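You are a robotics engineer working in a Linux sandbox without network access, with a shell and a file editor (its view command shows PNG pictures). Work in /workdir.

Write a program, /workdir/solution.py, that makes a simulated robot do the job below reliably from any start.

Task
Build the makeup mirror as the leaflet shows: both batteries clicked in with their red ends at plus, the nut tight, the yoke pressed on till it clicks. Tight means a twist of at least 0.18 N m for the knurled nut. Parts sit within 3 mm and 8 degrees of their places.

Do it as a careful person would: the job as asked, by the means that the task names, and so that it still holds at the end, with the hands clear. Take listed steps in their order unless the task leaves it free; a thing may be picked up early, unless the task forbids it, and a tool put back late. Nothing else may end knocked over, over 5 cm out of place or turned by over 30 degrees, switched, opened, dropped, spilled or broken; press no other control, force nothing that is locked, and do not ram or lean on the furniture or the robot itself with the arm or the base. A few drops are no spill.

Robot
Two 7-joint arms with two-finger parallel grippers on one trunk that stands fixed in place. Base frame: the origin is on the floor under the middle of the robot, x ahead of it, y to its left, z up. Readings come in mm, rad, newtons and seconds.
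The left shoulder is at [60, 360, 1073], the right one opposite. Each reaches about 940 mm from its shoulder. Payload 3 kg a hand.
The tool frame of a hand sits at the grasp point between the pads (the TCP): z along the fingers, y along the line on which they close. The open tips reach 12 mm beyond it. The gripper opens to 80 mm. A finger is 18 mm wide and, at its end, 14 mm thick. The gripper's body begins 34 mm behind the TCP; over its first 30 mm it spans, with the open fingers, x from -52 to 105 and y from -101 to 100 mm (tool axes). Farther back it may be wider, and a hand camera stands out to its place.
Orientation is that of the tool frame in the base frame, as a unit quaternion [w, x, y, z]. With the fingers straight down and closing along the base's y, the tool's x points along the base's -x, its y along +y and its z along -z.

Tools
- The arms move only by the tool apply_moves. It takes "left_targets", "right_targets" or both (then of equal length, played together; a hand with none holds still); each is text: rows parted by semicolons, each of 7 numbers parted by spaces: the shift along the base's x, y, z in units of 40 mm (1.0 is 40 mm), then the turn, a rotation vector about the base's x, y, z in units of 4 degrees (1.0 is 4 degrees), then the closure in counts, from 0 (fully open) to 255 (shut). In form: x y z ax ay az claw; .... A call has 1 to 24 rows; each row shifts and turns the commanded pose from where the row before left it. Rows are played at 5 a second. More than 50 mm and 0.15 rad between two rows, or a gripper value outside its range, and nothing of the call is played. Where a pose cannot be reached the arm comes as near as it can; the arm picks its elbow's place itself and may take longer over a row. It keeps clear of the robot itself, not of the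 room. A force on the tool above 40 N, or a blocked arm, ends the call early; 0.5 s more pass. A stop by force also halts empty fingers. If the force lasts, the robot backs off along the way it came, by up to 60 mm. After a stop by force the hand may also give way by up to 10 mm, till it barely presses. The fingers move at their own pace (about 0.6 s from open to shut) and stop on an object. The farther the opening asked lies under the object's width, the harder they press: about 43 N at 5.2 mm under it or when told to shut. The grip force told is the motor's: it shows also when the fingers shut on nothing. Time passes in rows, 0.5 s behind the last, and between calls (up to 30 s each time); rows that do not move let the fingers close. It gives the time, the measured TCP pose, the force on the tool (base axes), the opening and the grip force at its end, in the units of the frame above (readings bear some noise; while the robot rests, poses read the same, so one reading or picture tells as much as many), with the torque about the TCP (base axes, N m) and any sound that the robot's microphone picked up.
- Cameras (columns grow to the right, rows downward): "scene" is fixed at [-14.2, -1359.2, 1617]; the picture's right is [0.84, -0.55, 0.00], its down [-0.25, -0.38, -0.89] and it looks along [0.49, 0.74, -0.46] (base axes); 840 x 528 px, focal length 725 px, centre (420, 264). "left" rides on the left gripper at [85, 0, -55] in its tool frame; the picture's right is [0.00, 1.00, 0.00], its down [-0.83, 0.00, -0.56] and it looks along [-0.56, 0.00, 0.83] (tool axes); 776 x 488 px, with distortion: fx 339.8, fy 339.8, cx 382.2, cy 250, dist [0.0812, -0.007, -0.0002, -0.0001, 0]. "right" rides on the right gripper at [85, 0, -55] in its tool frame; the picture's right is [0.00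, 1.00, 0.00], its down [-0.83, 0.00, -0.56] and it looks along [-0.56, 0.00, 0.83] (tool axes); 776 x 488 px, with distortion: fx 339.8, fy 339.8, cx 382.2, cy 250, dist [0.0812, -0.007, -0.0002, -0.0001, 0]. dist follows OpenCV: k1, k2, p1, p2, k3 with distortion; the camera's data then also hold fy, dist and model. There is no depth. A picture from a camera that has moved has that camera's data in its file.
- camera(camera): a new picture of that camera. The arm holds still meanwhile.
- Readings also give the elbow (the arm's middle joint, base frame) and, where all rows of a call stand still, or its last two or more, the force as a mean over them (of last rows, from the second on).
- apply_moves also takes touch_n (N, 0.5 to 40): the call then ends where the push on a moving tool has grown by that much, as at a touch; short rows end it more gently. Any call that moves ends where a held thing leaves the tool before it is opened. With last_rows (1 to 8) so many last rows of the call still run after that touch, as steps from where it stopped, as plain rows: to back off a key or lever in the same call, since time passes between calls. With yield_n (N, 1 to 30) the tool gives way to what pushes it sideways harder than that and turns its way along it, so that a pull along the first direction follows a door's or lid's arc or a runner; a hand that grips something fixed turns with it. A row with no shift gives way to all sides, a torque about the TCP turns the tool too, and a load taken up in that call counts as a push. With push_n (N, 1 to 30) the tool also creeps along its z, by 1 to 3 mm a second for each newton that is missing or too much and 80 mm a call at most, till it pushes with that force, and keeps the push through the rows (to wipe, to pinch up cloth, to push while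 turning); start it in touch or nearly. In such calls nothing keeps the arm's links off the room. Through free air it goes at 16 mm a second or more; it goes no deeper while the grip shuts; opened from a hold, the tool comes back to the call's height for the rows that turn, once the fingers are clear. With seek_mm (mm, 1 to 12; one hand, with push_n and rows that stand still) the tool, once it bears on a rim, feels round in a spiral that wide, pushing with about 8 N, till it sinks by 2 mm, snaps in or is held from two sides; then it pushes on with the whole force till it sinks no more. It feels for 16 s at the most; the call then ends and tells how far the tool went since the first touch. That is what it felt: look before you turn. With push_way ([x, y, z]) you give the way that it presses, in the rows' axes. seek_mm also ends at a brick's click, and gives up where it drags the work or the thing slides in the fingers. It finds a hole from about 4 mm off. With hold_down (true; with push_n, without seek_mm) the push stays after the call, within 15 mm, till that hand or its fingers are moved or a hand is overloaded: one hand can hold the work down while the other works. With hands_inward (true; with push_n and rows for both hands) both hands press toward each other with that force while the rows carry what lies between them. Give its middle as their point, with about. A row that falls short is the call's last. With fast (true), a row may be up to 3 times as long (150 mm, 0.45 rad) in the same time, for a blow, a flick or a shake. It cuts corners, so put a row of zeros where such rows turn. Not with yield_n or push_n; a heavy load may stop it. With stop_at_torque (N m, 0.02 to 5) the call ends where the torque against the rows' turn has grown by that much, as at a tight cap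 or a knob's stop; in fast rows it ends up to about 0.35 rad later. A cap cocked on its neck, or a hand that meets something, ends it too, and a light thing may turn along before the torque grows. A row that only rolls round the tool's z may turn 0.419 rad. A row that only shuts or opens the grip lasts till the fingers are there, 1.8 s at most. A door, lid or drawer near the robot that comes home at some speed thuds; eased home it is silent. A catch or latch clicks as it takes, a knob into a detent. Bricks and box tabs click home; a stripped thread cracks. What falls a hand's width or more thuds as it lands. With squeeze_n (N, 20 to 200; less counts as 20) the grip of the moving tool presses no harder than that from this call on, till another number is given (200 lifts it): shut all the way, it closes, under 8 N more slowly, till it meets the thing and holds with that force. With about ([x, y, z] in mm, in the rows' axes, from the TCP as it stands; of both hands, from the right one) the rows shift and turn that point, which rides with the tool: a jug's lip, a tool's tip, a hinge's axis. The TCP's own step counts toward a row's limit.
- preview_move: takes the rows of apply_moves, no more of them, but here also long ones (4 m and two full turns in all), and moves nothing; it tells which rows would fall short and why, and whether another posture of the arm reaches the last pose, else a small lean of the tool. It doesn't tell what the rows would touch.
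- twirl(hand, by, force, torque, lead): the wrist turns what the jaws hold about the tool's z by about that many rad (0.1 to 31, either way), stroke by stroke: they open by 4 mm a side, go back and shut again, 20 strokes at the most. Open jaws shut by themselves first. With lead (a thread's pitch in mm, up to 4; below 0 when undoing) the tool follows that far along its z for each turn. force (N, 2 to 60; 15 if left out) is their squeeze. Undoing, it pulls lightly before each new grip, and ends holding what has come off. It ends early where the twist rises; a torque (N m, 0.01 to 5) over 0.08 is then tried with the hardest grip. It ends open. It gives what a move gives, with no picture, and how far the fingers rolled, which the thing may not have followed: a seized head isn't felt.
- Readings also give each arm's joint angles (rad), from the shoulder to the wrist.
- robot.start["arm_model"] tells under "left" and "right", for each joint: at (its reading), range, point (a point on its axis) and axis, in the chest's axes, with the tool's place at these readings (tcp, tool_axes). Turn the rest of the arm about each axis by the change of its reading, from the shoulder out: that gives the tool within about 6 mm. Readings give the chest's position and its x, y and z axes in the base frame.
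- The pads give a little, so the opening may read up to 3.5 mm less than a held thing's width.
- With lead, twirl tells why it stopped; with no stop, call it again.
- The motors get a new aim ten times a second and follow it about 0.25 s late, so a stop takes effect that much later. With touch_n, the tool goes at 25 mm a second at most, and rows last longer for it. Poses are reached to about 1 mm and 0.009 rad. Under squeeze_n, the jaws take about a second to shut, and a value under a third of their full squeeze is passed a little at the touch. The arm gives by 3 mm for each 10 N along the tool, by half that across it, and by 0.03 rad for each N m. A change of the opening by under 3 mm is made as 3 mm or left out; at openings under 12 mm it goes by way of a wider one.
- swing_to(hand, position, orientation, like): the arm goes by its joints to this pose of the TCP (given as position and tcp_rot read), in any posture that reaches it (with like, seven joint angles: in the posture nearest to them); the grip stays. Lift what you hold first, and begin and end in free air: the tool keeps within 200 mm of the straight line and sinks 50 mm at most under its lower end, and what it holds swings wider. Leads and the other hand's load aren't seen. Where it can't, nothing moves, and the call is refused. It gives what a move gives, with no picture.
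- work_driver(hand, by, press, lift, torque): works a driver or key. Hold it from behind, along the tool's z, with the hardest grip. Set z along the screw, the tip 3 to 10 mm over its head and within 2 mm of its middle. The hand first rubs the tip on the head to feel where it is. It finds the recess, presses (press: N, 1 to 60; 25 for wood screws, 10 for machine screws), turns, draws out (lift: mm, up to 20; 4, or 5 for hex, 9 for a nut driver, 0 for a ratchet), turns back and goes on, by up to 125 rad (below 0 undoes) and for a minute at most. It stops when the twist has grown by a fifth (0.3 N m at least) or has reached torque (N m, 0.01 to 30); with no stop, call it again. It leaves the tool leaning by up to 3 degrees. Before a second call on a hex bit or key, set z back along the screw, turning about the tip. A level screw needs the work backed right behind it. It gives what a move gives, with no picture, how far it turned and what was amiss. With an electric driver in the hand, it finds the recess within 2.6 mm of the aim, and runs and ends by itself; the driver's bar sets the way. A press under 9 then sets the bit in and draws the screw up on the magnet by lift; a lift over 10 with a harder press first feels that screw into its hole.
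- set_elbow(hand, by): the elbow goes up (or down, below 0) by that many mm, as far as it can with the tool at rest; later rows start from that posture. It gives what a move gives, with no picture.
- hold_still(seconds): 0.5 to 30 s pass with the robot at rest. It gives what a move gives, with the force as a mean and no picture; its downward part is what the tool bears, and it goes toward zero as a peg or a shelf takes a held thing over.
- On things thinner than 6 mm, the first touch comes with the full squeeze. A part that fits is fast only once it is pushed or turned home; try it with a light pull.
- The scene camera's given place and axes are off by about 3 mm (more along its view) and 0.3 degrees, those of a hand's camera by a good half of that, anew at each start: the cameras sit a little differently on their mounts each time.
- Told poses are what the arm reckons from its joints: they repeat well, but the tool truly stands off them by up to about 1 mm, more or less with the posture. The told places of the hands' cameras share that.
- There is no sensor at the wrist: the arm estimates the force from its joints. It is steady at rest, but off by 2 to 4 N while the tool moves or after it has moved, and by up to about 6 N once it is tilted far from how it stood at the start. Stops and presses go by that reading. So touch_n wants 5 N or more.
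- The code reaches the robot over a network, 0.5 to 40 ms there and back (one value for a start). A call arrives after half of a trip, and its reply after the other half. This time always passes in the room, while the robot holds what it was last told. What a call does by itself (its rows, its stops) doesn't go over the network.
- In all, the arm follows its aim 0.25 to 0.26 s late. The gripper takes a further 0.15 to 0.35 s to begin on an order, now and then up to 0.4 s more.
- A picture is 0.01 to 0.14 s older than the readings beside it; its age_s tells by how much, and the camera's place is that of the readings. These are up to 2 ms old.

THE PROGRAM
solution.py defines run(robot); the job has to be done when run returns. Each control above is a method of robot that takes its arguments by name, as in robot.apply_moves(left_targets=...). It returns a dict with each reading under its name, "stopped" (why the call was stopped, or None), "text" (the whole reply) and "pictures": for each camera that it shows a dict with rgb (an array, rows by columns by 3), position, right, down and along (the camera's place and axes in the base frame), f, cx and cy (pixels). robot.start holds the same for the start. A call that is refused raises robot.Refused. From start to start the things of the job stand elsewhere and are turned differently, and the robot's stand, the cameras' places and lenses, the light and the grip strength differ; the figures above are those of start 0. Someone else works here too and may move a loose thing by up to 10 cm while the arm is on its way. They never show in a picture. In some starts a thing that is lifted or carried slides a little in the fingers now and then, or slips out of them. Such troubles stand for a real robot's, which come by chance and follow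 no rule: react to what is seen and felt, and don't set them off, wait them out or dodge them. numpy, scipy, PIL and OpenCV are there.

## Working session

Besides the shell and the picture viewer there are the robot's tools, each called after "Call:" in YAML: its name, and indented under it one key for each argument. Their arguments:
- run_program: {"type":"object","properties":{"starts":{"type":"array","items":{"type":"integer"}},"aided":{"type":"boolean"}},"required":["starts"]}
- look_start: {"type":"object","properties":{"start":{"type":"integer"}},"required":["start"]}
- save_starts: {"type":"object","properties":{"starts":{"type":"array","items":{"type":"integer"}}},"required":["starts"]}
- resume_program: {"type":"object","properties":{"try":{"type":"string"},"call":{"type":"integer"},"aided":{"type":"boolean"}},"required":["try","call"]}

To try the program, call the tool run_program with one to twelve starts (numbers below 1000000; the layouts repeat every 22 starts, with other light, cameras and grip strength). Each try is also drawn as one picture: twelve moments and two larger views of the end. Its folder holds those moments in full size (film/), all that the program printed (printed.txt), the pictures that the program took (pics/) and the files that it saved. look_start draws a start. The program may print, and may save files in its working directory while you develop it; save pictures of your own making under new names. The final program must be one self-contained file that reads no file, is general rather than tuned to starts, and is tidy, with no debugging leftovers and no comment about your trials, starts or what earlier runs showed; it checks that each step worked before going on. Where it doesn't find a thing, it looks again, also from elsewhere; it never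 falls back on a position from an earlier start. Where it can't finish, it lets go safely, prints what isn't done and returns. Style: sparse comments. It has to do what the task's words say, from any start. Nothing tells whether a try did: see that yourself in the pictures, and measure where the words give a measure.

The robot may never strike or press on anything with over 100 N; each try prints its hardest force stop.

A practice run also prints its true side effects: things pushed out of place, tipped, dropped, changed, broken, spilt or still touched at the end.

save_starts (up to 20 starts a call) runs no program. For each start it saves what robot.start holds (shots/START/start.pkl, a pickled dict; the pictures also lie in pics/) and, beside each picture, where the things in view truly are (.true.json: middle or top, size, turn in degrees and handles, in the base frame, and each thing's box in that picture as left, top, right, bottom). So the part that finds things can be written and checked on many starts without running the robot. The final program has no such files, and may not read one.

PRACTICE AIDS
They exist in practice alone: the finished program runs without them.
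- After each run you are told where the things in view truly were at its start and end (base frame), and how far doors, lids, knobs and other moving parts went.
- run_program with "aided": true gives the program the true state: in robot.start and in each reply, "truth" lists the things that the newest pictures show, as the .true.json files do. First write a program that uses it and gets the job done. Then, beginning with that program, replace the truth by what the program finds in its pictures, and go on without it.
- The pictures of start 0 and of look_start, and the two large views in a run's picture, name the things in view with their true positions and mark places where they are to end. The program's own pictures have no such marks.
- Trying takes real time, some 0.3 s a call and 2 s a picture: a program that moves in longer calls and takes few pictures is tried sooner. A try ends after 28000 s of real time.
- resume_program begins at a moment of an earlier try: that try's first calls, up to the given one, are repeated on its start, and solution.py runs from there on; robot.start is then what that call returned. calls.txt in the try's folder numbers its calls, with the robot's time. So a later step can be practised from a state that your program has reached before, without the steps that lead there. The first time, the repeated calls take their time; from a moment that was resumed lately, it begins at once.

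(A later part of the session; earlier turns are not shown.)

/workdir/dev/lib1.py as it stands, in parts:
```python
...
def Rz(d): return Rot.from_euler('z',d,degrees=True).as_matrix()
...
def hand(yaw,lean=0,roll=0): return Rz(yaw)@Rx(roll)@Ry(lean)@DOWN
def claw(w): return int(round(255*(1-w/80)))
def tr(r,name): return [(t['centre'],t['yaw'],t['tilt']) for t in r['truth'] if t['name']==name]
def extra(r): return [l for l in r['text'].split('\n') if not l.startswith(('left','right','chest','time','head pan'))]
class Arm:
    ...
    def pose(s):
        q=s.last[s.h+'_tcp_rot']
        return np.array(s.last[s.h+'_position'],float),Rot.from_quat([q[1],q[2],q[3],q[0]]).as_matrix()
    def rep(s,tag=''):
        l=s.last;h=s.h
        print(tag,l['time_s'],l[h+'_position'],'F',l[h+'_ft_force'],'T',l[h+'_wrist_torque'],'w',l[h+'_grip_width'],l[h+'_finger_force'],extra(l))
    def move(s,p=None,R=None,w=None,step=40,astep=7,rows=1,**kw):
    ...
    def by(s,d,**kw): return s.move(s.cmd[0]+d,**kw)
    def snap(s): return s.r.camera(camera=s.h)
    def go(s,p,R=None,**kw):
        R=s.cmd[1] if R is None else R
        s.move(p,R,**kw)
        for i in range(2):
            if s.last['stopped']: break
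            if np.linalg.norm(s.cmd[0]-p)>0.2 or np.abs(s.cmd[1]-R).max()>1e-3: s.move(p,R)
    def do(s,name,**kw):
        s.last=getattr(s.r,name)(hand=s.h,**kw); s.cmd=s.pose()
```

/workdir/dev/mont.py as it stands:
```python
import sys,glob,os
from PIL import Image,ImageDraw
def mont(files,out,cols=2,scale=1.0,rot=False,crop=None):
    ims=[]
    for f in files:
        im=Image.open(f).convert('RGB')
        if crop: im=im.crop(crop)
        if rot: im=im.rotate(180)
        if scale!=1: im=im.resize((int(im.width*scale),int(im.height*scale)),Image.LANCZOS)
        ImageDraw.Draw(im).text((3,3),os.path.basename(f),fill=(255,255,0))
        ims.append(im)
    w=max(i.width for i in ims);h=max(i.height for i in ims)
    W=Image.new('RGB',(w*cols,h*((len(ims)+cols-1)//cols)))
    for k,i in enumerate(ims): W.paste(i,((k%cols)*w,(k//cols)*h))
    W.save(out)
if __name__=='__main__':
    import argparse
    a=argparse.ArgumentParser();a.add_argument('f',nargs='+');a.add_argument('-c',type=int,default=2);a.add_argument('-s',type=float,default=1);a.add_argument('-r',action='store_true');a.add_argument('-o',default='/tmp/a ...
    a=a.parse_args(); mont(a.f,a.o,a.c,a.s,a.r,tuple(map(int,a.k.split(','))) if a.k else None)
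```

Call:
resume_program:
  try: "006_start11"
  call: 51
  aided: true

```text
start 11: the program ran to its end; ended at 124 s after 48 calls; force stops 1, the hardest at 40 N; side effects: lm nut is still touched; picture: runs/007_start11/film.png
truly, at the start (base frame, mm): mirror base middle [691.0, -214.0, 794.0], turned -147.0 degrees; battery cover middle [500.0, -159.0, 759.0], turned 17.0 degrees; column middle [675.0, 206.0, 752.0], turned 72.0 degrees; mirror head middle [704.0, -482.0, 813.0], turned -88.0 degrees; battery middle [586.0, 112.0, 755.0], turned -106.0 degrees; battery middle [629.0, 101.0, 755.0], turned 74.0 degrees; knurled nut middle [576.0, 224.0, 746.0], turned -29.0 degrees; yoke middle [542.0, -436.0, 797.0], turned -104.0 degrees; yoke rest middle [542.0, -436.0, 752.0], turned -104.0 degrees; battery rest middle [607.0, 106.0, 746.0], turned -106.0 degrees; mirror rest middle [704.0, -482.0, 779.0], turned -88.0 degrees; mirror leaflet middle [918.0, 128.0, 873.0], turned -95.0 degrees
truly, at the end (base frame, mm): mirror base middle [691.0, -215.0, 794.0], turned -147.0 degrees; battery cover middle [483.0, -255.0, 759.0], turned 16.0 degrees; column middle [691.0, -215.0, 768.0], turned 72.0 degrees; mirror head middle [704.0, -482.0, 813.0], turned -88.0 degrees; battery middle [706.0, -237.0, 767.0], turned -147.0 degrees; battery middle [677.0, -192.0, 767.0], turned -146.0 degrees; knurled nut middle [691.0, -215.0, 836.0], turned -30.0 degrees; yoke middle [542.0, -436.0, 797.0], turned -104.0 degrees; mirror rest middle [704.0, -482.0, 779.0], turned -88.0 degrees; yoke rest middle [542.0, -436.0, 752.0], turned -104.0 degrees; battery rest middle [608.0, 106.0, 746.0], turned -106.0 degrees; mirror leaflet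 middle [918.0, 128.0, 873.0], turned -95.0 degrees
5.0, 759.0], 16.0, 0)] [([691.0, -214.0, 794.0], -147.0, 0)]
down 83.8 [690.4, -213.9, 864.1] F [-1.1, -2.5, 0.4] T [0.36, -0.34, 0.17] w 0.0 0.0 ['stops so far: 1, the hardest at 40 N', 'stopped in row 9 (right hand): the force on the tool passed its limit at 40 N (the readings are from after the stop); the commanded pose is now the measured one']
    [([483.0, -255.0, 759.0], 16.0, 0)] [([691.0, -214.0, 794.0], -147.0, 0)]
    [([483.0, -255.0, 759.0], 16.0, 0)] [([691.0, -214.0, 794.0], -147.0, 0)]
down 94.7 [675.2, 207.1, 766.5] F [-0.1, -2.4, 0.1] T [0.33, -0.14, 0.08] w 50.1 0.1 ['stops so far: 1, the hardest at 40 N']
grip 96.5 [675.6, 207.1, 766.6] F [-0.8, -2.0, -0.5] T [0.34, -0.2, 0.19] w 21.1 35.2 ['stops so far: 1, the hardest at 40 N']
lift 97.6 [675.6, 206.9, 796.4] F [-0.9, -2.0, -0.9] T [0.39, -0.07, 0.05] w 21.1 35.1 ['stops so far: 1, the hardest at 40 N']
    [([675.0, 206.0, 782.0], 72.0, 0)] [([691.0, -214.0, 794.0], -147.0, 0)]
above 103.0 [691.9, -214.0, 885.1] F [-1.2, -1.6, -0.2] T [0.26, -0.06, 0.09] w 21.1 34.7 ['stops so far: 1, the hardest at 40 N']
    [([691.0, -215.0, 871.0], 72.0, 0)] [([691.0, -214.0, 794.0], -147.0, 0)]
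down 106.3 [692.1, -213.4, 817.2] F [-0.5, -1.2, -0.4] T [0.15, -0.1, 0.16] w 21.1 35.3 ['stops so far: 1, the hardest at 40 N']
    [([691.0, -214.0, 803.0], 72.0, 0)] [([691.0, -214.0, 794.0], -147.0, 0)]
    [([691.0, -215.0, 768.0], 72.0, 0)] [([691.0, -214.0, 794.0], -147.0, 0)]
down 114.7 [577.0, 224.3, 753.1] F [-1.0, -1.1, 1.3] T [0.27, -0.3, 0.36] w 55.2 0.0 ['stops so far: 1, the hardest at 40 N']
grip 115.8 [577.0, 224.4, 753.2] F [-0.9, -1.4, 1.4] T [0.29, -0.28, 0.34] w 30.7 34.7 ['stops so far: 1, the hardest at 40 N']
lift 116.9 [576.6, 224.0, 783.1] F [-1.0, -0.3, -3.1] T [0.03, 0.11, 0.19] w 30.7 35.2 ['stops so far: 1, the hardest at 40 N']
    [([576.0, 223.0, 776.0], -30.0, 0)] [([691.0, -214.0, 794.0], -147.0, 0)]
above 121.7 [692.0, -213.8, 870.0] F [0.1, -0.8, -1.1] T [0.18, -0.02, 0.19] w 30.7 35.2 ['stops so far: 1, the hardest at 40 N']
    [([691.0, -215.0, 863.0], -30.0, 0)] [([691.0, -214.0, 794.0], -147.0, 0)]
down 123.7 [692.2, -213.8, 843.6] F [-1.2, -0.8, 0.8] T [0.2, -0.08, 0.31] w 30.7 34.9 ['stops so far: 1, the hardest at 40 N', "stopped in row 8 (right hand): the force on the tool changed by as much as was asked; the commanded pose now lies on the row's line, as far along as the tool got"]
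    [([691.0, -215.0, 836.0], -30.0, 0)] [([691.0, -215.0, 794.0], -147.0, 0)]
```

```bash
cd /workdir; head -c 1900 runs/007_start11/printed.txt
```

```text
dict_keys(['stopped', 'text', 'time_s', 'left_position', 'left_tcp_rot', 'left_ft_force', 'left_wrist_torque', 'left_grip_width', 'left_finger_force', 'left_joint angles', 'left_elbow', 'right_position', 'right_tcp_rot', 'right_ft_force', 'right_wrist_torque', 'right_grip_width', 'right_finger_force', 'right_joint angles', 'right_elbow', "right joints allow a turn about the tool's z of", 'chest position', 'chest axes', 'head pan, tilt', 'truth', 'pictures', 'arm_model'])
down 75.7 [498.4, -158.6, 783.3] F [-0.7, -1.0, -0.5] T [0.13, -0.18, 0.4] w 49.6 0.0 []
grip 77.0 [498.3, -158.6, 783.4] F [-0.7, -1.1, -0.5] T [0.14, -0.18, 0.42] w 0.0 24.6 []
lift 78.2 [498.5, -158.8, 813.8] F [-1.4, -2.3, -0.8] T [0.38, -0.35, 0.31] w 0.0 24.8 []
    [([483.0, -255.0, 759.0], 16.0, 0)] [([691.0, -214.0, 794.0], -147.0, 0)]
above 81.5 [690.0, -214.2, 900.8] F [-2.0, -1.7, -1.3] T [0.21, -0.47, 0.11] w 0.0 24.7 []
    [([483.0, -255.0, 759.0], 16.0, 0)] [([691.0, -214.0, 794.0], -147.0, 0)]
down 83.8 [690.4, -213.9, 864.1] F [-1.1, -2.5, 0.4] T [0.36, -0.34, 0.17] w 0.0 0.0 ['stops so far: 1, the hardest at 40 N', 'stopped in row 9 (right hand): the force on the tool passed its limit at 40 N (the readings are from after the stop); the commanded pose is now the measured one']
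    [([483.0, -255.0, 759.0], 16.0, 0)] [([691.0, -214.0, 794.0], -147.0, 0)]
    [([483.0, -255.0, 759.0], 16.0, 0)] [([691.0, -214.0, 794.0], -147.0, 0)]
down 94.7 [675.2, 207.1, 766.5] F [-0.1, -2.4, 0.1] T [0.33, -0.14, 0.08] w 50.1 0.1 ['stops so far: 1, the hardest at 40 N']
grip 96.5 [675.6, 207.1, 766.6] F [-0.8, -2.0, -0.5] T [0.34, -0.2, 0.19] w 21.1 35.2 ['stops so far: 1, the hardest at 40 N']
lift 97.6 [675.6, 206.9, 796.4] F [-0.9, -2.0, -0.9] T [0.39, -0.07, 0.05] w 21.1 35.1 ['stops so far: 1, the hardest at 40 N']
    [([675.0, 206.0, 782.0], 72.0, 0)] [([691.0, -214.0, 794.0], -147.0, 0)]
abov
```

```bash
cd /workdir/runs/007_start11/pics; ls *right.png | tr '\n' ' '; python3 /workdir/dev/mont.py -r -c 3 -s 0.62 $(ls *right.png | tail -13 | sed -n '1p;6,8p;11,13p')
```

```text
068_right.png 073_right.png 077_right.png 080_right.png 083_right.png 088_right.png 093_right.png 099_right.png 101_right.png 105_right.png 108_right.png 113_right.png 118_right.png 120_right.png 
```

View /tmp/a.png

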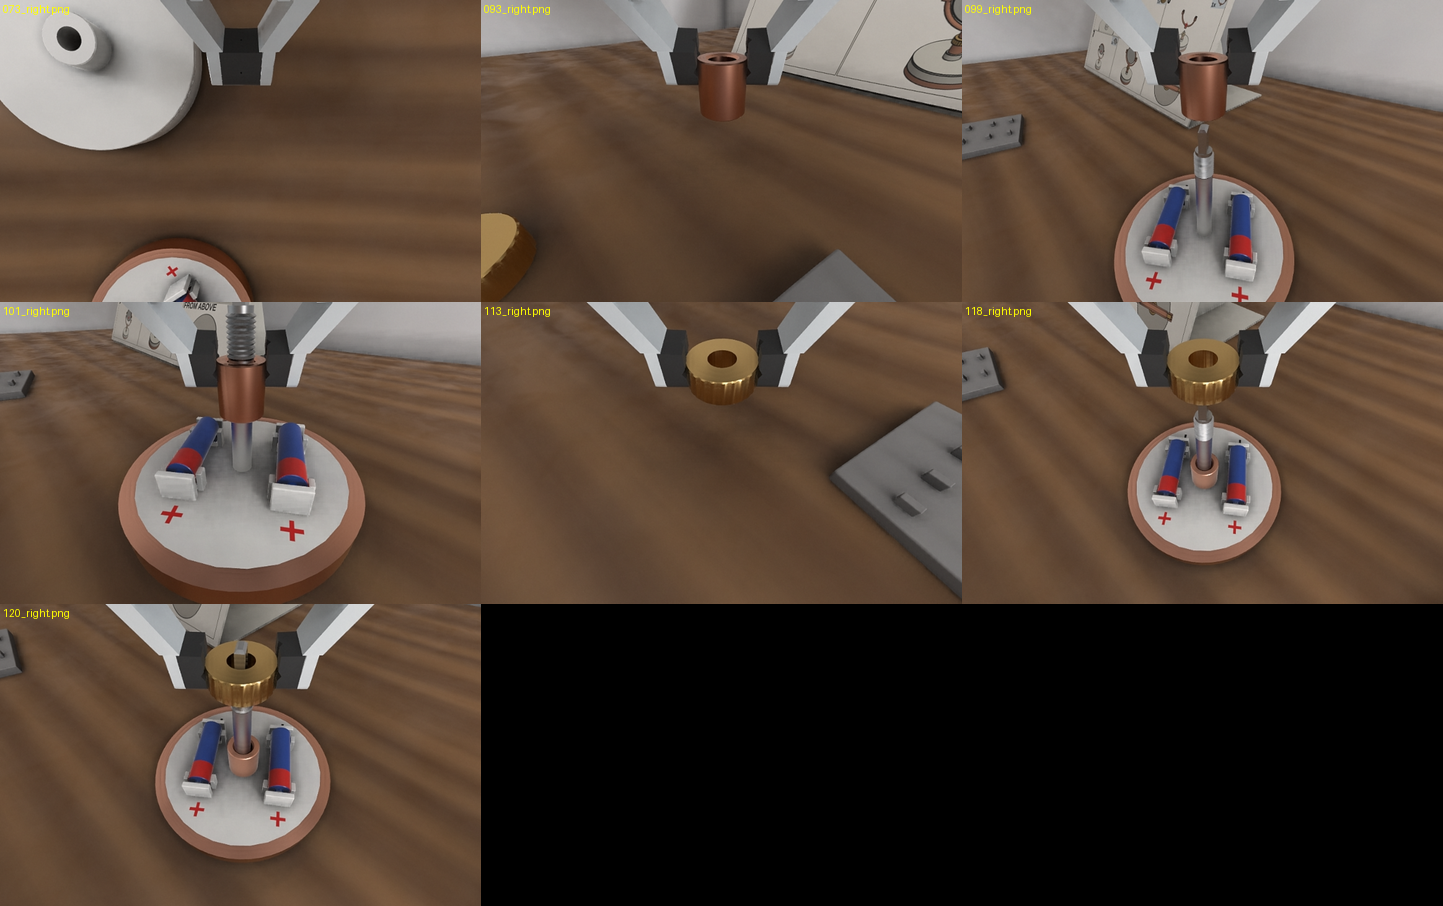

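```bash
cd /workdir; cat dev/lib1.py > solution.py; cat >> solution.py <<'E'
def run(robot):
    a=Arm(robot,'right')
    B=np.array([691,-214,0.]); by=-147
    def T(n): r=a.snap(); print('   ',tr(r,n),tr(r,'mirror base')); return np.array(tr(r,n)[0][0])
    c=np.array([500,-159,783.5]); R=hand(180,42); o=Rz(180)@[1.3,0,0]
    T('battery cover')
    a.go([500,-159,950],hand(90),w=50);T('battery cover'); a.go(c+o+100*UP,R); T('battery cover'); a.go(c+o+30*UP)
    c[:2]=T('battery cover')[:2]; a.go(c+o+30*UP);T('battery cover')
    a.move(c+o,step=10,touch_n=10); a.rep('down')
    a.move(w=0,squeeze_n=200); a.rep('grip')
    a.by(30*UP,step=10); a.rep('lift'); T('battery cover')
    a.by(110*UP)
    a.go(B+o+925*UP); a.go(B+o+900*UP);a.rep('above'); T('battery cover')
    a.move(B+o+795*UP,step=5,touch_n=10); a.rep('down'); T('battery cover')
    a.move(w=45); a.by(100*UP); T('battery cover')
    c=np.array([675,206,767.]); R=hand(42,-20)
    a.go([600,0,950],hand(90),w=50); a.go(c+100*UP,R); a.go(c+30*UP)
    a.move(c,step=10,touch_n=10)
    a.move(w=0); a.by(30*UP,step=10); a.by(120*UP)
    a.go(B+915*UP); a.go(B+885*UP)
    a.move(B+818*UP,step=5,touch_n=10); a.rep('down'); T('column')
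    a.move(w=45); a.by(100*UP); T('column')
    c=np.array([576,224,754.]); R=hand(40,0)
    a.go(c+170*UP,R,w=55); a.go(c+30*UP)
    a.move(c,step=10,touch_n=10)
    a.move(w=0); a.by(30*UP,step=10); a.by(120*UP)
    a.go(B+900*UP); a.go(B+870*UP)
    a.move(B+834*UP,step=3,touch_n=6); a.rep('down'); T('knurled nut')
    for i in range(3):
        a.do('twirl',by=20,force=20,lead=1.75,torque=0.3); a.rep('twirl'); T('knurled nut')
        if i==0: print(a.last.keys())
E
```

```text
(no output)
```

Call:
resume_program:
  try: "006_start11"
  call: 51
  aided: true

```text
start 11: the program ran to its end; ended at 303 s after 58 calls; force stops 1, the hardest at 40 N; side effects: none; picture: runs/008_start11/film.png
truly, at the start (base frame, mm): mirror base middle [691.0, -214.0, 794.0], turned -147.0 degrees; battery cover middle [500.0, -159.0, 759.0], turned 17.0 degrees; column middle [675.0, 206.0, 752.0], turned 72.0 degrees; mirror head middle [704.0, -482.0, 813.0], turned -88.0 degrees; battery middle [586.0, 112.0, 755.0], turned -106.0 degrees; battery middle [629.0, 101.0, 755.0], turned 74.0 degrees; knurled nut middle [576.0, 224.0, 746.0], turned -29.0 degrees; yoke middle [542.0, -436.0, 797.0], turned -104.0 degrees; yoke rest middle [542.0, -436.0, 752.0], turned -104.0 degrees; battery rest middle [607.0, 106.0, 746.0], turned -106.0 degrees; mirror rest middle [704.0, -482.0, 779.0], turned -88.0 degrees; mirror leaflet middle [918.0, 128.0, 873.0], turned -95.0 degrees
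truly, at the end (base frame, mm): mirror base middle [691.0, -215.0, 794.0], turned 169.0 degrees; battery cover middle [483.0, -253.0, 759.0], turned 18.0 degrees; column middle [691.0, -215.0, 768.0], turned 28.0 degrees; mirror head middle [704.0, -482.0, 813.0], turned -88.0 degrees; battery middle [686.0, -242.0, 767.0], turned 169.0 degrees; battery middle [696.0, -189.0, 767.0], turned 169.0 degrees; knurled nut middle [691.0, -215.0, 826.0], turned -74.0 degrees; yoke middle [542.0, -436.0, 797.0], turned -104.0 degrees; mirror rest middle [704.0, -482.0, 779.0], turned -88.0 degrees; yoke rest middle [542.0, -436.0, 752.0], turned -104.0 degrees; battery rest middle [608.0, 106.0, 746.0], turned -106.0 degrees; mirror leaflet middle [918.0, 128.0, 873.0], turned -95.0 degrees
st at 40 N']
    [([483.0, -253.0, 759.0], 18.0, 0)] [([691.0, -214.0, 794.0], -147.0, 0)]
down 88.6 [688.8, -214.2, 864.2] F [-1.2, -2.4, 0.9] T [0.26, -0.18, 0.34] w 0.0 25.0 ['stops so far: 1, the hardest at 40 N', "stopped in row 10 (right hand): the force on the tool changed by as much as was asked; the commanded pose now lies on the row's line, as far along as the tool got"]
    [([483.0, -253.0, 759.0], 18.0, 0)] [([691.0, -214.0, 794.0], -147.0, 0)]
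    [([483.0, -253.0, 759.0], 18.0, 0)] [([691.0, -214.0, 794.0], -147.0, 0)]
down 111.8 [691.4, -214.2, 816.8] F [-1.1, -1.6, -0.1] T [0.22, -0.08, 0.41] w 21.1 34.9 ['stops so far: 1, the hardest at 40 N']
    [([691.0, -215.0, 803.0], 72.0, 0)] [([691.0, -214.0, 794.0], -147.0, 0)]
    [([691.0, -215.0, 768.0], 72.0, 0)] [([691.0, -214.0, 794.0], -147.0, 0)]
down 132.6 [691.4, -214.4, 844.8] F [-0.3, 0.4, -0.3] T [0.28, -0.15, 0.19] w 30.5 35.0 ['stops so far: 1, the hardest at 40 N', "stopped in row 10 (right hand): the force on the tool changed by as much as was asked; the commanded pose now lies on the row's line, as far along as the tool got"]
    [([691.0, -215.0, 836.0], -31.0, 0)] [([691.0, -215.0, 794.0], -147.0, 0)]
twirl 199.3 [691.5, -214.5, 840.1] F [-0.8, -1.8, -1.8] T [0.23, -0.08, 0.17] w 47.6 0.1 ['stops so far: 1, the hardest at 40 N', 'fingers rolled: 18.5', 'strokes: 7']
    [([692.0, -215.0, 831.0], -14.0, 0)] [([692.0, -215.0, 794.0], -147.0, 0)]
dict_keys(['stopped', 'text', 'time_s', 'left_position', 'left_tcp_rot', 'left_ft_force', 'left_mean force', 'left_wrist_torque', 'left_grip_width', 'left_finger_force', 'left_joint angles', 'left_elbow', 'right_position', 'right_tcp_rot', 'right_ft_force', 'right_mean force', 'right_wrist_torque', 'right_grip_width', 'right_finger_force', 'right_joint angles', 'right_elbow', 'chest position', 'chest axes', 'head pan, tilt', 'stops so far', 'fingers rolled', 'strokes', 'truth', 'pictures'])
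twirl 265.9 [690.7, -215.2, 835.0] F [-1.8, -0.8, 0.8] T [0.34, -0.2, 0.24] w 47.6 0.1 ['stops so far: 1, the hardest at 40 N', 'fingers rolled: 15.533', 'strokes: 6']
    [([691.0, -215.0, 827.0], 174.0, 0)] [([691.0, -215.0, 794.0], -147.0, 0)]
twirl 303.1 [691.3, -215.0, 834.1] F [-0.5, -1.1, -0.7] T [0.4, -0.09, 0.09] w 47.6 0.2 ['stops so far: 1, the hardest at 40 N', 'fingers rolled: 4.363', 'strokes: 4', 'stopped: the twist at the wrist rose to the torque asked for']
    [([691.0, -215.0, 826.0], -74.0, 0)] [([691.0, -215.0, 794.0], 169.0, 0)]
```

```bash
cd /workdir; head -c 1300 runs/008_start11/printed.txt; tail -7 runs/008_start11/calls.txt
```

```text
    [([500.0, -159.0, 759.0], 17.0, 0)] [([691.0, -214.0, 794.0], -147.0, 0)]
    [([500.0, -159.0, 759.0], 17.0, 0)] [([691.0, -214.0, 794.0], -147.0, 0)]
    [([500.0, -159.0, 759.0], 17.0, 0)] [([691.0, -214.0, 794.0], -147.0, 0)]
    [([491.0, -211.0, 759.0], 17.0, 0)] [([691.0, -214.0, 794.0], -147.0, 0)]
    [([483.0, -255.0, 759.0], 18.0, 0)] [([691.0, -214.0, 794.0], -147.0, 0)]
down 77.5 [490.1, -209.9, 793.7] F [-0.9, -1.4, 0.2] T [0.25, -0.37, 0.22] w 49.6 0.1 ["stopped in row 4 (right hand): the force on the tool changed by as much as was asked; the commanded pose now lies on the row's line, as far along as the tool got"]
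grip 78.4 [490.6, -210.2, 793.9] F [-1.3, -0.7, -0.2] T [0.17, -0.3, 0.25] w 39.3 0.1 ['stops so far: 1, the hardest at 40 N', 'stopped in row 1 (right hand): the force on the tool passed its limit at 40 N (the readings are from after the stop); the commanded pose is now the measured one']
lift 79.7 [490.1, -210.1, 824.3] F [0.1, -1.7, -3.3] T [0.31, -0.35, 0.2] w 0.0 24.8 ['stops so far: 1, the hardest at 40 N']
    [([483.0, -253.0, 759.0], 18.0, 0)] [([691.0, -214.0, 794.0], -147.0, 0)]
above 86.1 [689.2, -214.0, 900.4] F [-0.2, -2.0, -0.6] T [0.19, -0.07, 0.27] w 0.0 24.6 ['stops so far: 1, the hardest at 40 N']
    [([483.0, -253.0, 759.0], 18.0103 132.6 s camera
104 199.3 s twirl
105 199.3 s camera
106 265.9 s twirl
107 265.9 s camera
108 303.1 s twirl
109 303.1 s camera
```

```bash
cd /workdir; sed -i "s/'head pan'))\]/'head pan','stops so'))]/; s/l\[h+'_finger_force'\],extra(l))/l[h+'_finger_force'],[e[:90] for e in extra(l)])/" dev/lib1.py; cat dev/lib1.py > solution.py; cat >> solution.py <<'E'
def run(robot):
    a=Arm(robot,'right')
    B=np.array([691,-214,0.]); by=-147
    def T(n,pr=1):
        r=a.snap()
        if pr: print('   ',tr(r,n),tr(r,'mirror base'))
        return np.array(tr(r,n)[0][0])
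    c=np.array([500,-159,783.5]); R=hand(180,42); o=Rz(180)@[1.3,0,0]
    a.go([500,-159,950],hand(90),w=50); a.go(c+o+100*UP,R); a.go(c+o+30*UP)
    for i in range(2):
        c[:2]=T('battery cover',0)[:2]; a.go(c+o+30*UP)
    T('battery cover')
    a.move(c+o,step=10,touch_n=10); a.rep('down')
    a.move(w=0,squeeze_n=200); a.rep('grip')
    a.by(30*UP,step=10); a.rep('lift'); T('battery cover')
    a.by(110*UP)
    a.go(B+o+925*UP); a.go(B+o+900*UP);a.rep('above'); T('battery cover')
    a.move(B+o+795*UP,step=5,touch_n=10); a.rep('down'); T('battery cover')
    a.move(w=45); a.by(100*UP); T('battery cover')
    c=np.array([675,206,767.]); R=hand(42,-20)
    a.go([600,0,950],hand(90),w=50); a.go(c+100*UP,R); a.go(c+30*UP)
    a.move(c,step=10,touch_n=10)
    a.move(w=0); a.by(30*UP,step=10); a.by(120*UP)
    a.go(B+915*UP); a.go(B+885*UP);T('column',0)
    a.move(B+818*UP,step=5,touch_n=10); a.rep('down'); T('column')
    a.move(w=45); a.by(100*UP); T('column')
    c=np.array([576,224,754.]); R=hand(40,0)
    a.go(c+170*UP,R,w=55); a.go(c+30*UP)
    a.move(c,step=10,touch_n=10)
    a.move(w=0); a.by(30*UP,step=10); a.by(120*UP)
    a.go(B+900*UP); a.go(B+870*UP);T('knurled nut',0)
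    a.move(B+834*UP,step=3,touch_n=6); a.rep('down'); T('knurled nut')
    for i in range(3):
        a.do('twirl',by=31,force=20,lead=1.75); a.rep('twirl'); T('knurled nut')
        if a.last['stopped']: break
E
```

```text
(no output)
```

Call:
resume_program:
  try: "006_start11"
  call: 51
  aided: true

```text
start 11: the program ran to its end; ended at 321 s after 55 calls; force stops 0; side effects: none; picture: runs/009_start11/film.png
truly, at the start (base frame, mm): mirror base middle [691.0, -214.0, 794.0], turned -147.0 degrees; battery cover middle [500.0, -159.0, 759.0], turned 17.0 degrees; column middle [675.0, 206.0, 752.0], turned 72.0 degrees; mirror head middle [704.0, -482.0, 813.0], turned -88.0 degrees; battery middle [586.0, 112.0, 755.0], turned -106.0 degrees; battery middle [629.0, 101.0, 755.0], turned 74.0 degrees; knurled nut middle [576.0, 224.0, 746.0], turned -29.0 degrees; yoke middle [542.0, -436.0, 797.0], turned -104.0 degrees; yoke rest middle [542.0, -436.0, 752.0], turned -104.0 degrees; battery rest middle [607.0, 106.0, 746.0], turned -106.0 degrees; mirror rest middle [704.0, -482.0, 779.0], turned -88.0 degrees; mirror leaflet middle [918.0, 128.0, 873.0], turned -95.0 degrees
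truly, at the end (base frame, mm): mirror base middle [692.0, -215.0, 794.0], turned 95.0 degrees; battery cover middle [692.0, -216.0, 775.0], turned -102.0 degrees; column middle [692.0, -215.0, 807.0], turned -46.0 degrees; mirror head middle [704.0, -482.0, 813.0], turned -88.0 degrees; battery middle [719.0, -213.0, 767.0], turned 95.0 degrees; knurled nut middle [692.0, -215.0, 826.0], turned -160.0 degrees; yoke middle [542.0, -436.0, 797.0], turned -104.0 degrees; mirror rest middle [704.0, -482.0, 779.0], turned -88.0 degrees; yoke rest middle [542.0, -436.0, 752.0], turned -104.0 degrees; battery rest middle [608.0, 106.0, 746.0], turned -106.0 degrees; mirror leaflet middle [918.0, 128.0, 873.0], turned -95.0 degrees
    [([483.0, -255.0, 759.0], 16.0, 0)] [([691.0, -214.0, 794.0], -147.0, 0)]
down 77.6 [481.4, -254.3, 783.2] F [0.3, -1.4, 0.0] T [0.34, -0.26, 0.25] w 49.6 0.0 []
grip 79.2 [481.1, -255.2, 783.1] F [-1.1, -1.4, 0.6] T [0.33, -0.33, 0.26] w 26.6 34.8 []
lift 80.3 [481.3, -254.8, 813.4] F [0.4, -1.8, -3.7] T [0.17, -0.43, 0.22] w 26.6 34.9 []
    [([484.0, -255.0, 790.0], 16.0, 0)] [([691.0, -214.0, 794.0], -147.0, 0)]
above 83.9 [689.9, -213.6, 900.8] F [-0.2, -2.4, -1.2] T [0.15, -0.38, 0.3] w 26.6 34.9 []
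    [([692.0, -214.0, 877.0], 16.0, 0)] [([691.0, -214.0, 794.0], -147.0, 0)]
down 89.0 [690.2, -213.8, 799.0] F [-1.8, -1.4, -0.1] T [0.03, -0.25, 0.4] w 26.6 35.1 ['stopped in row 21 (right hand): the force on the tool changed by as much as was asked; the']
    [([692.0, -214.0, 776.0], 16.0, 0)] [([691.0, -214.0, 794.0], -147.0, 0)]
    [([692.0, -214.0, 775.0], 16.0, 0)] [([691.0, -214.0, 794.0], -147.0, 0)]
down 111.8 [691.8, -213.6, 820.8] F [-2.6, -2.2, 5.7] T [0.33, -0.09, 0.25] w 21.1 34.9 []
    [([691.0, -214.0, 807.0], 72.0, 0)] [([691.0, -214.0, 794.0], -147.0, 0)]
    [([691.0, -214.0, 807.0], 72.0, 0)] [([691.0, -214.0, 794.0], -147.0, 0)]
down 132.2 [691.6, -213.5, 843.4] F [-0.2, 0.4, 0.2] T [0.22, -0.14, 0.21] w 30.7 34.8 ['stopped in row 11 (right hand): the force on the tool changed by as much as was asked; the']
    [([691.0, -214.0, 836.0], -30.0, 0)] [([691.0, -214.0, 794.0], -147.0, 0)]
twirl 198.9 [691.5, -214.1, 838.6] F [0.7, -1.4, -0.5] T [0.2, 0.1, 0.2] w 47.6 0.0 ['fingers rolled: 18.5', 'strokes: 7']
    [([691.0, -214.0, 831.0], -13.0, 0)] [([691.0, -214.0, 794.0], -147.0, 0)]
twirl 264.4 [691.6, -214.0, 834.4] F [-0.2, 1.3, -1.2] T [0.07, -0.1, 0.23] w 47.6 0.1 ['fingers rolled: 15.533', 'strokes: 6']
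    [([692.0, -214.0, 827.0], 175.0, 0)] [([692.0, -214.0, 794.0], -147.0, 0)]
twirl 320.5 [691.5, -215.7, 834.0] F [-0.6, -0.4, -0.3] T [0.2, -0.16, 0.27] w 47.5 0.1 ['fingers rolled: 5.253', 'strokes: 7', 'stopped: it turns too hard, or the strokes slip, at about 0.42 N m']
    [([692.0, -215.0, 826.0], -160.0, 0)] [([692.0, -215.0, 794.0], 95.0, 0)]
```

```bash
cd /workdir; tail -3 runs/009_start11/calls.txt
```

```text
104 264.4 s camera
105 320.5 s twirl
106 320.6 s camera
```

```bash
cd /workdir; cat dev/lib1.py > solution.py; cat >> solution.py <<'E'
def run(robot):
    a=Arm(robot,'right',claw(47.6))
    def T():
        r=a.snap(); n=tr(r,'knurled nut')[0]; b=tr(r,'mirror base')[0]; return n[0][2],(n[1]-b[1])%360,b[1]
    p=np.array([691.6,-214.2,834.])
    a.go(p,hand(170)); a.rep(); print(T())
    a.move(w=0,squeeze_n=200); a.rep()
    y=170
    for d in (60,60,40,15,10,10,10,10,10,10,10,10):
        y-=d
        a.move(None,hand(y),astep=4,push_n=22); 
        R=a.pose()[1]
        print(y,round(np.degrees(np.arctan2(-R[1,0],-R[0,0])),1),a.last['right_position'][2],a.last['right_ft_force'][2],a.last['right_wrist_torque'][2],extra(a.last),T())
E
```

```text
(no output)
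```

Call:
resume_program:
  try: "009_start11"
  call: 104
  aided: true

```text
start 11: the program ran to its end; ended at 162 s after 27 calls; force stops 3, the hardest at 40 N; side effects: lm base is still touched; lm column is still touched; picture: runs/010_start11/film.png
truly, at the start (base frame, mm): mirror base middle [691.0, -214.0, 794.0], turned -147.0 degrees; battery cover middle [500.0, -159.0, 759.0], turned 17.0 degrees; column middle [675.0, 206.0, 752.0], turned 72.0 degrees; mirror head middle [704.0, -482.0, 813.0], turned -88.0 degrees; battery middle [586.0, 112.0, 755.0], turned -106.0 degrees; battery middle [629.0, 101.0, 755.0], turned 74.0 degrees; knurled nut middle [576.0, 224.0, 746.0], turned -29.0 degrees; yoke middle [542.0, -436.0, 797.0], turned -104.0 degrees; yoke rest middle [542.0, -436.0, 752.0], turned -104.0 degrees; battery rest middle [607.0, 106.0, 746.0], turned -106.0 degrees; mirror rest middle [704.0, -482.0, 779.0], turned -88.0 degrees; mirror leaflet middle [918.0, 128.0, 873.0], turned -95.0 degrees
truly, at the end (base frame, mm): mirror base middle [695.0, -210.0, 794.0], turned -153.0 degrees; battery cover middle [696.0, -210.0, 775.0], turned 9.0 degrees; column middle [696.0, -210.0, 807.0], turned 9.0 degrees; mirror head middle [704.0, -482.0, 813.0], turned -88.0 degrees; battery middle [683.0, -186.0, 767.0], turned -153.0 degrees; knurled nut middle [576.0, 224.0, 746.0], turned -32.0 degrees; yoke middle [542.0, -436.0, 797.0], turned -104.0 degrees; mirror rest middle [704.0, -482.0, 779.0], turned -88.0 degrees; yoke rest middle [542.0, -436.0, 752.0], turned -104.0 degrees; battery rest middle [608.0, 106.0, 746.0], turned -106.0 degrees; mirror leaflet middle [918.0, 128.0, 873.0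], turned -95.0 degrees
 139.3 [691.4, -213.9, 834.1] F [-2.3, 0.1, 0.0] T [0.04, -0.38, 0.18] w 47.7 0.0 []
(746.0, 115.0, -147.0)
 140.9 [691.4, -214.4, 834.1] F [-2.8, -1.4, 0.0] T [0.02, -0.34, 0.14] w 11.1 35.1 []
110 131.6 832.5 2.7 0.36 ['stopped in row 12 (right hand): the force on the tool passed its limit at 40 N (the readings are from after the stop); the commanded pose is now the measured one'] (746.0, 115.0, -147.0)
50 50.1 832.4 20.6 0.3 [] (746.0, 119.0, -151.0)
10 40.9 832.3 2.7 0.27 ['stopped in row 5 (right hand): the force on the tool passed its limit at 40 N (the readings are from after the stop); the commanded pose is now the measured one'] (746.0, 120.0, -152.0)
-5 -4.7 832.6 22.0 0.23 [] (746.0, 120.0, -152.0)
-15 -15.4 832.3 21.2 0.06 [] (746.0, 120.0, -152.0)
-25 -17.6 832.3 0.0 0.13 ['stopped in row 3 (right hand): the force on the tool passed its limit at 40 N (the readings are from after the stop); the commanded pose is now the measured one'] (746.0, 120.0, -152.0)
-35 -34.9 832.4 22.9 0.18 [] (746.0, 121.0, -153.0)
-45 -44.8 832.4 19.9 0.24 [] (746.0, 121.0, -153.0)
-55 -54.7 832.1 22.4 0.46 [] (746.0, 121.0, -153.0)
-65 -65.1 832.1 23.1 0.31 [] (746.0, 121.0, -153.0)
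-75 -75.0 832.1 24.9 0.36 [] (746.0, 121.0, -153.0)
-85 -84.9 832.3 22.0 0.42 [] (746.0, 121.0, -153.0)
```

```bash
cd /workdir/runs; paste 009_start11/calls.txt 010_start11/calls.txt | sed -n '48,106p' | awk '{print $1,$2,$4,"|",$6,$8}' | paste - - - ; ls 010_start11/film
```

```text
48 60.7 camera | 60.7 camera	49 62.5 apply_moves | 62.5 apply_moves	50 62.5 camera | 62.5 camera
51 66.7 apply_moves | 66.7 apply_moves	52 69.8 apply_moves | 69.8 apply_moves	53 73.1 apply_moves | 73.1 apply_moves
54 74.0 apply_moves | 74.0 apply_moves	55 74.0 camera | 74.0 camera	56 74.9 apply_moves | 74.9 apply_moves
57 74.9 camera | 74.9 camera	58 75.8 apply_moves | 75.8 apply_moves	59 75.9 camera | 75.9 camera
60 77.6 apply_moves | 77.6 apply_moves	61 79.2 apply_moves | 79.2 apply_moves	62 80.3 apply_moves | 80.3 apply_moves
63 80.3 camera | 80.3 camera	64 81.5 apply_moves | 81.5 apply_moves	65 83.2 apply_moves | 83.2 apply_moves
66 83.9 apply_moves | 83.9 apply_moves	67 83.9 camera | 83.9 camera	68 89.0 apply_moves | 89.0 apply_moves
69 89.0 camera | 89.0 camera	70 90.1 apply_moves | 90.1 apply_moves	71 91.2 apply_moves | 91.2 apply_moves
72 91.2 camera | 91.2 camera	73 94.7 apply_moves | 94.7 apply_moves	74 97.5 apply_moves | 97.5 apply_moves
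75 99.0 apply_moves | 99.0 apply_moves	76 100.0 apply_moves | 100.0 apply_moves	77 101.7 apply_moves | 101.7 apply_moves
78 102.8 apply_moves | 102.8 apply_moves	79 104.0 apply_moves | 104.0 apply_moves	80 105.1 apply_moves | 105.1 apply_moves
81 107.8 apply_moves | 107.8 apply_moves	82 108.5 apply_moves | 108.5 apply_moves	83 108.5 camera | 108.5 camera
84 111.8 apply_moves | 111.8 apply_moves	85 111.8 camera | 111.8 camera	86 113.4 apply_moves | 113.4 apply_moves
87 114.6 apply_moves | 114.6 apply_moves	88 114.7 camera | 114.7 camera	89 117.8 apply_moves | 117.8 apply_moves
90 118.5 apply_moves | 118.5 apply_moves	91 120.0 apply_moves | 120.0 apply_moves	92 121.7 apply_moves | 121.7 apply_moves
93 123.5 apply_moves | 123.5 apply_moves	94 124.6 apply_moves | 124.7 apply_moves	95 125.9 apply_moves | 125.8 apply_moves
96 128.8 apply_moves | 128.7 apply_moves	97 129.5 apply_moves | 129.4 apply_moves	98 129.5 camera | 129.4 camera
99 132.2 apply_moves | 130.9 apply_moves	100 132.2 camera | 130.9 camera	101 198.9 twirl | 132.9 twirl
102 198.9 camera | 133.0 camera	103 264.4 twirl | 135.0 twirl	104 264.4 camera | 135.0 camera
105 320.5 twirl | 139.3 apply_moves	106 320.6 camera | 139.3 camera	
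00_63s.png
01_70s.png
02_80s.png
03_89s.png
04_95s.png
05_100s.png
06_115s.png
07_122s.png
08_129s.png
09_139s.png
10_156s.png
11_162s.png
```

```bash
cd /workdir; cat dev/lib1.py > solution.py; cat >> solution.py <<'E'
def run(robot):
    a=Arm(robot,'right',claw(45)); B=np.array([691.3,-214,0.])
    def T():
        r=a.snap(); n=tr(r,'knurled nut')[0]; b=tr(r,'mirror base')[0]; return n[0][2],(n[1]-b[1])%360,b[1]
    c=np.array([576,224,754.]); R=hand(40,0)
    a.go(c+170*UP,R,w=55)
    for i in range(3):
        a.go(c+30*UP,w=55)
        a.move(c,step=10,touch_n=10)
        a.move(w=0); a.rep(); a.by(30*UP,step=10); a.rep()
        if a.last['right_grip_width']>25: break
    a.by(120*UP)
    a.go(B+900*UP); a.go(B+870*UP)
    a.move(B+834*UP,step=3,touch_n=6); a.rep('down'); print(T())
    for i in range(4):
        a.do('twirl',by=31,force=20,lead=1.75,torque=0.06); a.rep('twirl'); print(T())
        if a.last['stopped']: break
    a.grip=claw(47.6)
    p=np.array([691.4,-214.1,834.])
    a.go(p,hand(100)); a.rep(); print(T())
    a.move(w=0,squeeze_n=200); a.rep()
    y=100
    for d in (6,)*12:
        y-=d
        a.move(None,hand(y),astep=2,push_n=20); 
        R=a.pose()[1]
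        print(y,round(np.degrees(np.arctan2(-R[1,0],-R[0,0])),1),a.last['right_position'][2],a.last['right_ft_force'][2],a.last['right_wrist_torque'][2],[e[:60] for e in extra(a.last)],T())
E
```

```text
(no output)
```

Call:
resume_program:
  try: "009_start11"
  call: 88
  aided: true

```text
start 11: the program ran to its end; ended at 424 s after 45 calls; force stops 0; side effects: lm nut is still touched; picture: runs/011_start11/film.png
truly, at the start (base frame, mm): mirror base middle [691.0, -214.0, 794.0], turned -147.0 degrees; battery cover middle [500.0, -159.0, 759.0], turned 17.0 degrees; column middle [675.0, 206.0, 752.0], turned 72.0 degrees; mirror head middle [704.0, -482.0, 813.0], turned -88.0 degrees; battery middle [586.0, 112.0, 755.0], turned -106.0 degrees; battery middle [629.0, 101.0, 755.0], turned 74.0 degrees; knurled nut middle [576.0, 224.0, 746.0], turned -29.0 degrees; yoke middle [542.0, -436.0, 797.0], turned -104.0 degrees; yoke rest middle [542.0, -436.0, 752.0], turned -104.0 degrees; battery rest middle [607.0, 106.0, 746.0], turned -106.0 degrees; mirror rest middle [704.0, -482.0, 779.0], turned -88.0 degrees; mirror leaflet middle [918.0, 128.0, 873.0], turned -95.0 degrees
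truly, at the end (base frame, mm): mirror base middle [692.0, -214.0, 794.0], turned -147.0 degrees; battery cover middle [692.0, -214.0, 775.0], turned 16.0 degrees; column middle [692.0, -214.0, 807.0], turned 70.0 degrees; mirror head middle [704.0, -482.0, 813.0], turned -88.0 degrees; battery middle [677.0, -191.0, 767.0], turned -147.0 degrees; knurled nut middle [692.0, -214.0, 826.0], turned -49.0 degrees; yoke middle [542.0, -436.0, 797.0], turned -104.0 degrees; mirror rest middle [704.0, -482.0, 779.0], turned -88.0 degrees; yoke rest middle [542.0, -436.0, 752.0], turned -104.0 degrees; battery rest middle [608.0, 106.0, 746.0], turned -106.0 degrees; mirror leaflet middle [918.0, 128.0, 873.0], turned -95.0 degrees
 122.0 [576.2, 224.5, 753.6] F [-0.9, -0.6, 1.2] T [0.34, -0.13, 0.22] w 30.7 35.1 []
 123.1 [576.1, 224.2, 783.5] F [-0.3, -1.2, -2.0] T [0.16, -0.05, 0.25] w 30.7 35.0 []
down 130.5 [691.7, -213.7, 843.8] F [-1.1, -1.4, 0.4] T [0.35, -0.17, 0.29] w 30.5 35.0 ['stopped in row 11 (right hand): the force on the tool changed by as much as was asked; the']
(836.0, 116.0, -147.0)
twirl 194.6 [691.4, -213.7, 840.3] F [-0.4, -0.4, -0.2] T [0.3, -0.17, 0.19] w 47.6 0.1 ['fingers rolled: 15.359', 'strokes: 6']
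(832.0, 314.0, -147.0)
twirl 263.0 [691.2, -214.1, 837.4] F [-0.1, -0.9, -0.5] T [0.24, -0.05, 0.19] w 47.6 0.0 ['fingers rolled: 7.33', 'strokes: 7']
(830.0, 252.0, -147.0)
twirl 334.4 [691.0, -214.1, 834.5] F [-0.4, -0.7, -1.0] T [0.24, -0.08, 0.2] w 47.6 0.1 ['fingers rolled: 9.442', 'strokes: 7']
(827.0, 74.0, -147.0)
twirl 403.9 [691.2, -214.3, 832.8] F [0.2, 0.8, -0.7] T [0.14, -0.06, 0.15] w 47.6 0.1 ['fingers rolled: 5.201', 'strokes: 9']
(826.0, 137.0, -147.0)
 407.2 [690.8, -213.8, 834.4] F [-0.2, 0.5, 0.2] T [0.09, -0.07, 0.16] w 47.6 0.1 []
(826.0, 137.0, -147.0)
 408.9 [691.0, -214.0, 834.3] F [-0.5, 0.6, -0.1] T [0.12, 0.04, 0.21] w 30.5 34.5 []
94 94.0 834.0 17.3 0.15 [] (826.0, 134.0, -147.0)
88 88.1 833.7 20.2 0.14 [] (826.0, 128.0, -147.0)
82 82.1 833.3 21.5 0.28 [] (826.0, 123.0, -147.0)
76 76.0 833.0 19.7 0.26 [] (826.0, 117.0, -147.0)
70 70.2 832.8 20.1 0.47 [] (826.0, 112.0, -147.0)
64 64.2 832.2 20.2 0.42 [] (826.0, 107.0, -147.0)
58 58.6 832.1 20.7 0.65 [] (826.0, 102.0, -147.0)
52 51.7 832.1 19.9 0.74 [] (826.0, 99.0, -147.0)
46 46.2 832.1 17.3 0.7 [] (826.0, 99.0, -147.0)
40 39.9 832.1 20.1 0.43 [] (826.0, 99.0, -147.0)
34 33.5 832.0 20.4 0.49 [] (826.0, 98.0, -147.0)
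28 28.4 832.0 20.5 0.55 [] (826.0, 98.0, -147.0)
```

```bash
cd /workdir; cat dev/lib1.py > solution.py; cat >> solution.py <<'E'
def run(robot):
    a=Arm(robot,'right',255); B=np.array([691.5,-214,0.])
    def T(n): r=a.snap(); print('   ',tr(r,n),tr(r,'mirror base')); return np.array(tr(r,n)[0][0])
    a.move(w=50); a.go(B+950*UP); a.snap()
    R=hand(56); c=np.array([542,-436,769.])
    a.go(c+180*UP,R,w=44); a.go(c+100*UP); T('yoke'); a.go(c+25*UP); T('yoke')
    a.move(c,step=8,touch_n=8); a.rep('down')
    a.move(w=0); a.rep('grip'); a.by(30*UP,step=6); a.rep('lift'); T('yoke')
    a.by(130*UP); a.snap()
    a.go(B+930*UP,hand(13)); a.go(B+880*UP); a.rep('above'); T('yoke')
    a.move(B+848*UP,step=3,touch_n=7); a.rep('touch'); T('yoke')
    a.move(rows=10,push_n=28,push_way=[0,0,-1]); a.rep('push'); T('yoke')
    a.move(w=44); a.go(B+990*UP); T('yoke')
    R=hand(92); c=np.array([704,-482,862.])
    a.go(c+130*UP,R,w=44); a.go(c+30*UP); T('mirror head')
    a.move(c,step=8,touch_n=8); a.rep('down')
    a.move(w=0); a.rep('grip'); a.by(30*UP,step=6); a.rep('lift'); T('mirror head')
    a.by(170*UP); a.go(B+1060*UP,hand(33)); a.go(B+995*UP); a.rep('above'); T('mirror head')
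    a.move(B+955*UP,step=3,touch_n=10); a.rep('touch'); T('mirror head')
    a.move(rows=10,push_n=20,push_way=[0,0,-1]); a.rep('push'); T('mirror head')
    a.move(w=44); a.go(B+1060*UP); T('mirror head')
E
```

```text
(no output)
```

Call:
resume_program:
  try: "011_start11"
  call: 133
  aided: true

```text
start 11: the program ran to its end; ended at 475 s after 50 calls; force stops 0; side effects: none; picture: runs/012_start11/film.png
truly, at the start (base frame, mm): mirror base middle [691.0, -214.0, 794.0], turned -147.0 degrees; battery cover middle [500.0, -159.0, 759.0], turned 17.0 degrees; column middle [675.0, 206.0, 752.0], turned 72.0 degrees; mirror head middle [704.0, -482.0, 813.0], turned -88.0 degrees; battery middle [586.0, 112.0, 755.0], turned -106.0 degrees; battery middle [629.0, 101.0, 755.0], turned 74.0 degrees; knurled nut middle [576.0, 224.0, 746.0], turned -29.0 degrees; yoke middle [542.0, -436.0, 797.0], turned -104.0 degrees; yoke rest middle [542.0, -436.0, 752.0], turned -104.0 degrees; battery rest middle [607.0, 106.0, 746.0], turned -106.0 degrees; mirror rest middle [704.0, -482.0, 779.0], turned -88.0 degrees; mirror leaflet middle [918.0, 128.0, 873.0], turned -95.0 degrees
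truly, at the end (base frame, mm): mirror base middle [692.0, -214.0, 794.0], turned -148.0 degrees; battery cover middle [692.0, -214.0, 775.0], turned 15.0 degrees; column middle [692.0, -214.0, 807.0], turned 70.0 degrees; mirror head middle [946.0, -60.0, 801.0], turned 31.0 degrees; knurled nut middle [692.0, -214.0, 826.0], turned -49.0 degrees; yoke middle [602.0, -282.0, 750.0], turned 122.0 degrees; mirror rest middle [703.0, -482.0, 779.0], turned -88.0 degrees; yoke rest middle [541.0, -436.0, 752.0], turned -106.0 degrees
    [([542.0, -436.0, 797.0], -104.0, 0)] [([692.0, -214.0, 794.0], -147.0, 0)]
    [([542.0, -436.0, 797.0], -104.0, 0)] [([692.0, -214.0, 794.0], -147.0, 0)]
down 434.4 [541.9, -436.9, 768.5] F [-0.6, -0.1, 0.4] T [0.13, 0.0, 0.22] w 44.4 0.0 []
grip 435.8 [540.9, -436.4, 768.5] F [-0.3, 1.1, -0.4] T [-0.04, -0.01, 0.17] w 20.9 34.9 []
lift 437.3 [541.2, -436.3, 798.7] F [-0.9, -0.3, -2.8] T [0.24, -0.15, 0.11] w 20.9 35.1 []
    [([542.0, -436.0, 828.0], -111.0, 0)] [([692.0, -214.0, 794.0], -147.0, 0)]
above 442.3 [691.3, -214.6, 879.6] F [-0.4, -0.5, -0.4] T [0.15, -0.18, 0.1] w 20.9 34.8 []
    [([692.0, -215.0, 909.0], -154.0, 0)] [([692.0, -214.0, 794.0], -147.0, 0)]
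touch 444.5 [691.3, -214.1, 863.3] F [-1.1, -0.8, -0.4] T [0.21, -0.15, 0.25] w 20.9 35.4 ['stopped in row 8 (right hand): the force on the tool changed by as much as was asked; the ']
    [([692.0, -214.0, 892.0], -154.0, 0)] [([692.0, -214.0, 794.0], -147.0, 0)]
push 447.1 [691.5, -214.1, 863.2] F [-12.1, -2.7, 27.5] T [0.21, 0.02, 0.38] w 20.7 35.2 []
    [([692.0, -214.0, 892.0], -154.0, 1)] [([692.0, -214.0, 794.0], -148.0, 0)]
    [([602.0, -282.0, 750.0], 122.0, 92)] [([692.0, -214.0, 794.0], -148.0, 0)]
    [([704.0, -482.0, 813.0], -88.0, 0)] [([692.0, -214.0, 794.0], -148.0, 0)]
down 457.4 [703.2, -481.5, 861.6] F [-0.3, -0.3, -0.7] T [0.21, 0.0, 0.26] w 43.7 0.0 []
grip 458.5 [703.2, -481.5, 861.5] F [0.4, -0.3, -0.7] T [0.16, -0.02, 0.3] w 16.0 35.2 []
lift 460.0 [703.5, -481.5, 891.6] F [-0.8, -0.2, -4.0] T [0.18, -0.11, 0.15] w 16.0 34.8 []
    [([704.0, -482.0, 843.0], -88.0, 0)] [([692.0, -214.0, 794.0], -148.0, 0)]
above 464.8 [691.4, -213.6, 994.5] F [-0.9, 0.5, -2.2] T [0.15, -0.06, 0.21] w 16.0 35.2 []
    [([691.0, -214.0, 946.0], -147.0, 0)] [([692.0, -214.0, 794.0], -148.0, 0)]
touch 468.1 [691.9, -213.1, 955.5] F [-0.6, 0.6, 2.3] T [-0.11, -0.1, 0.22] w 16.0 35.0 []
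    [([691.0, -214.0, 907.0], -147.0, 0)] [([692.0, -214.0, 794.0], -148.0, 0)]
push 470.7 [692.2, -213.1, 955.5] F [-2.7, 0.4, 17.8] T [-0.11, 0.09, 0.1] w 16.0 35.3 []
    [([692.0, -214.0, 907.0], -147.0, 0)] [([692.0, -214.0, 794.0], -148.0, 0)]
    [([946.0, -60.0, 801.0], 31.0, 132)] [([692.0, -214.0, 794.0], -148.0, 0)]
```

```bash
cd /workdir/runs/012_start11/pics; ls *right.png | tr '\n' ' '; python3 /workdir/dev/mont.py -r -c 3 -s 0.66 $(ls *right.png | tail -16 | sed -n '2,7p')
```

```text
162_right.png 168_right.png 172_right.png 174_right.png 178_right.png 180_right.png 184_right.png 186_right.png 188_right.png 194_right.png 197_right.png 201_right.png 205_right.png 207_right.png 209_right.png 215_right.png 
```

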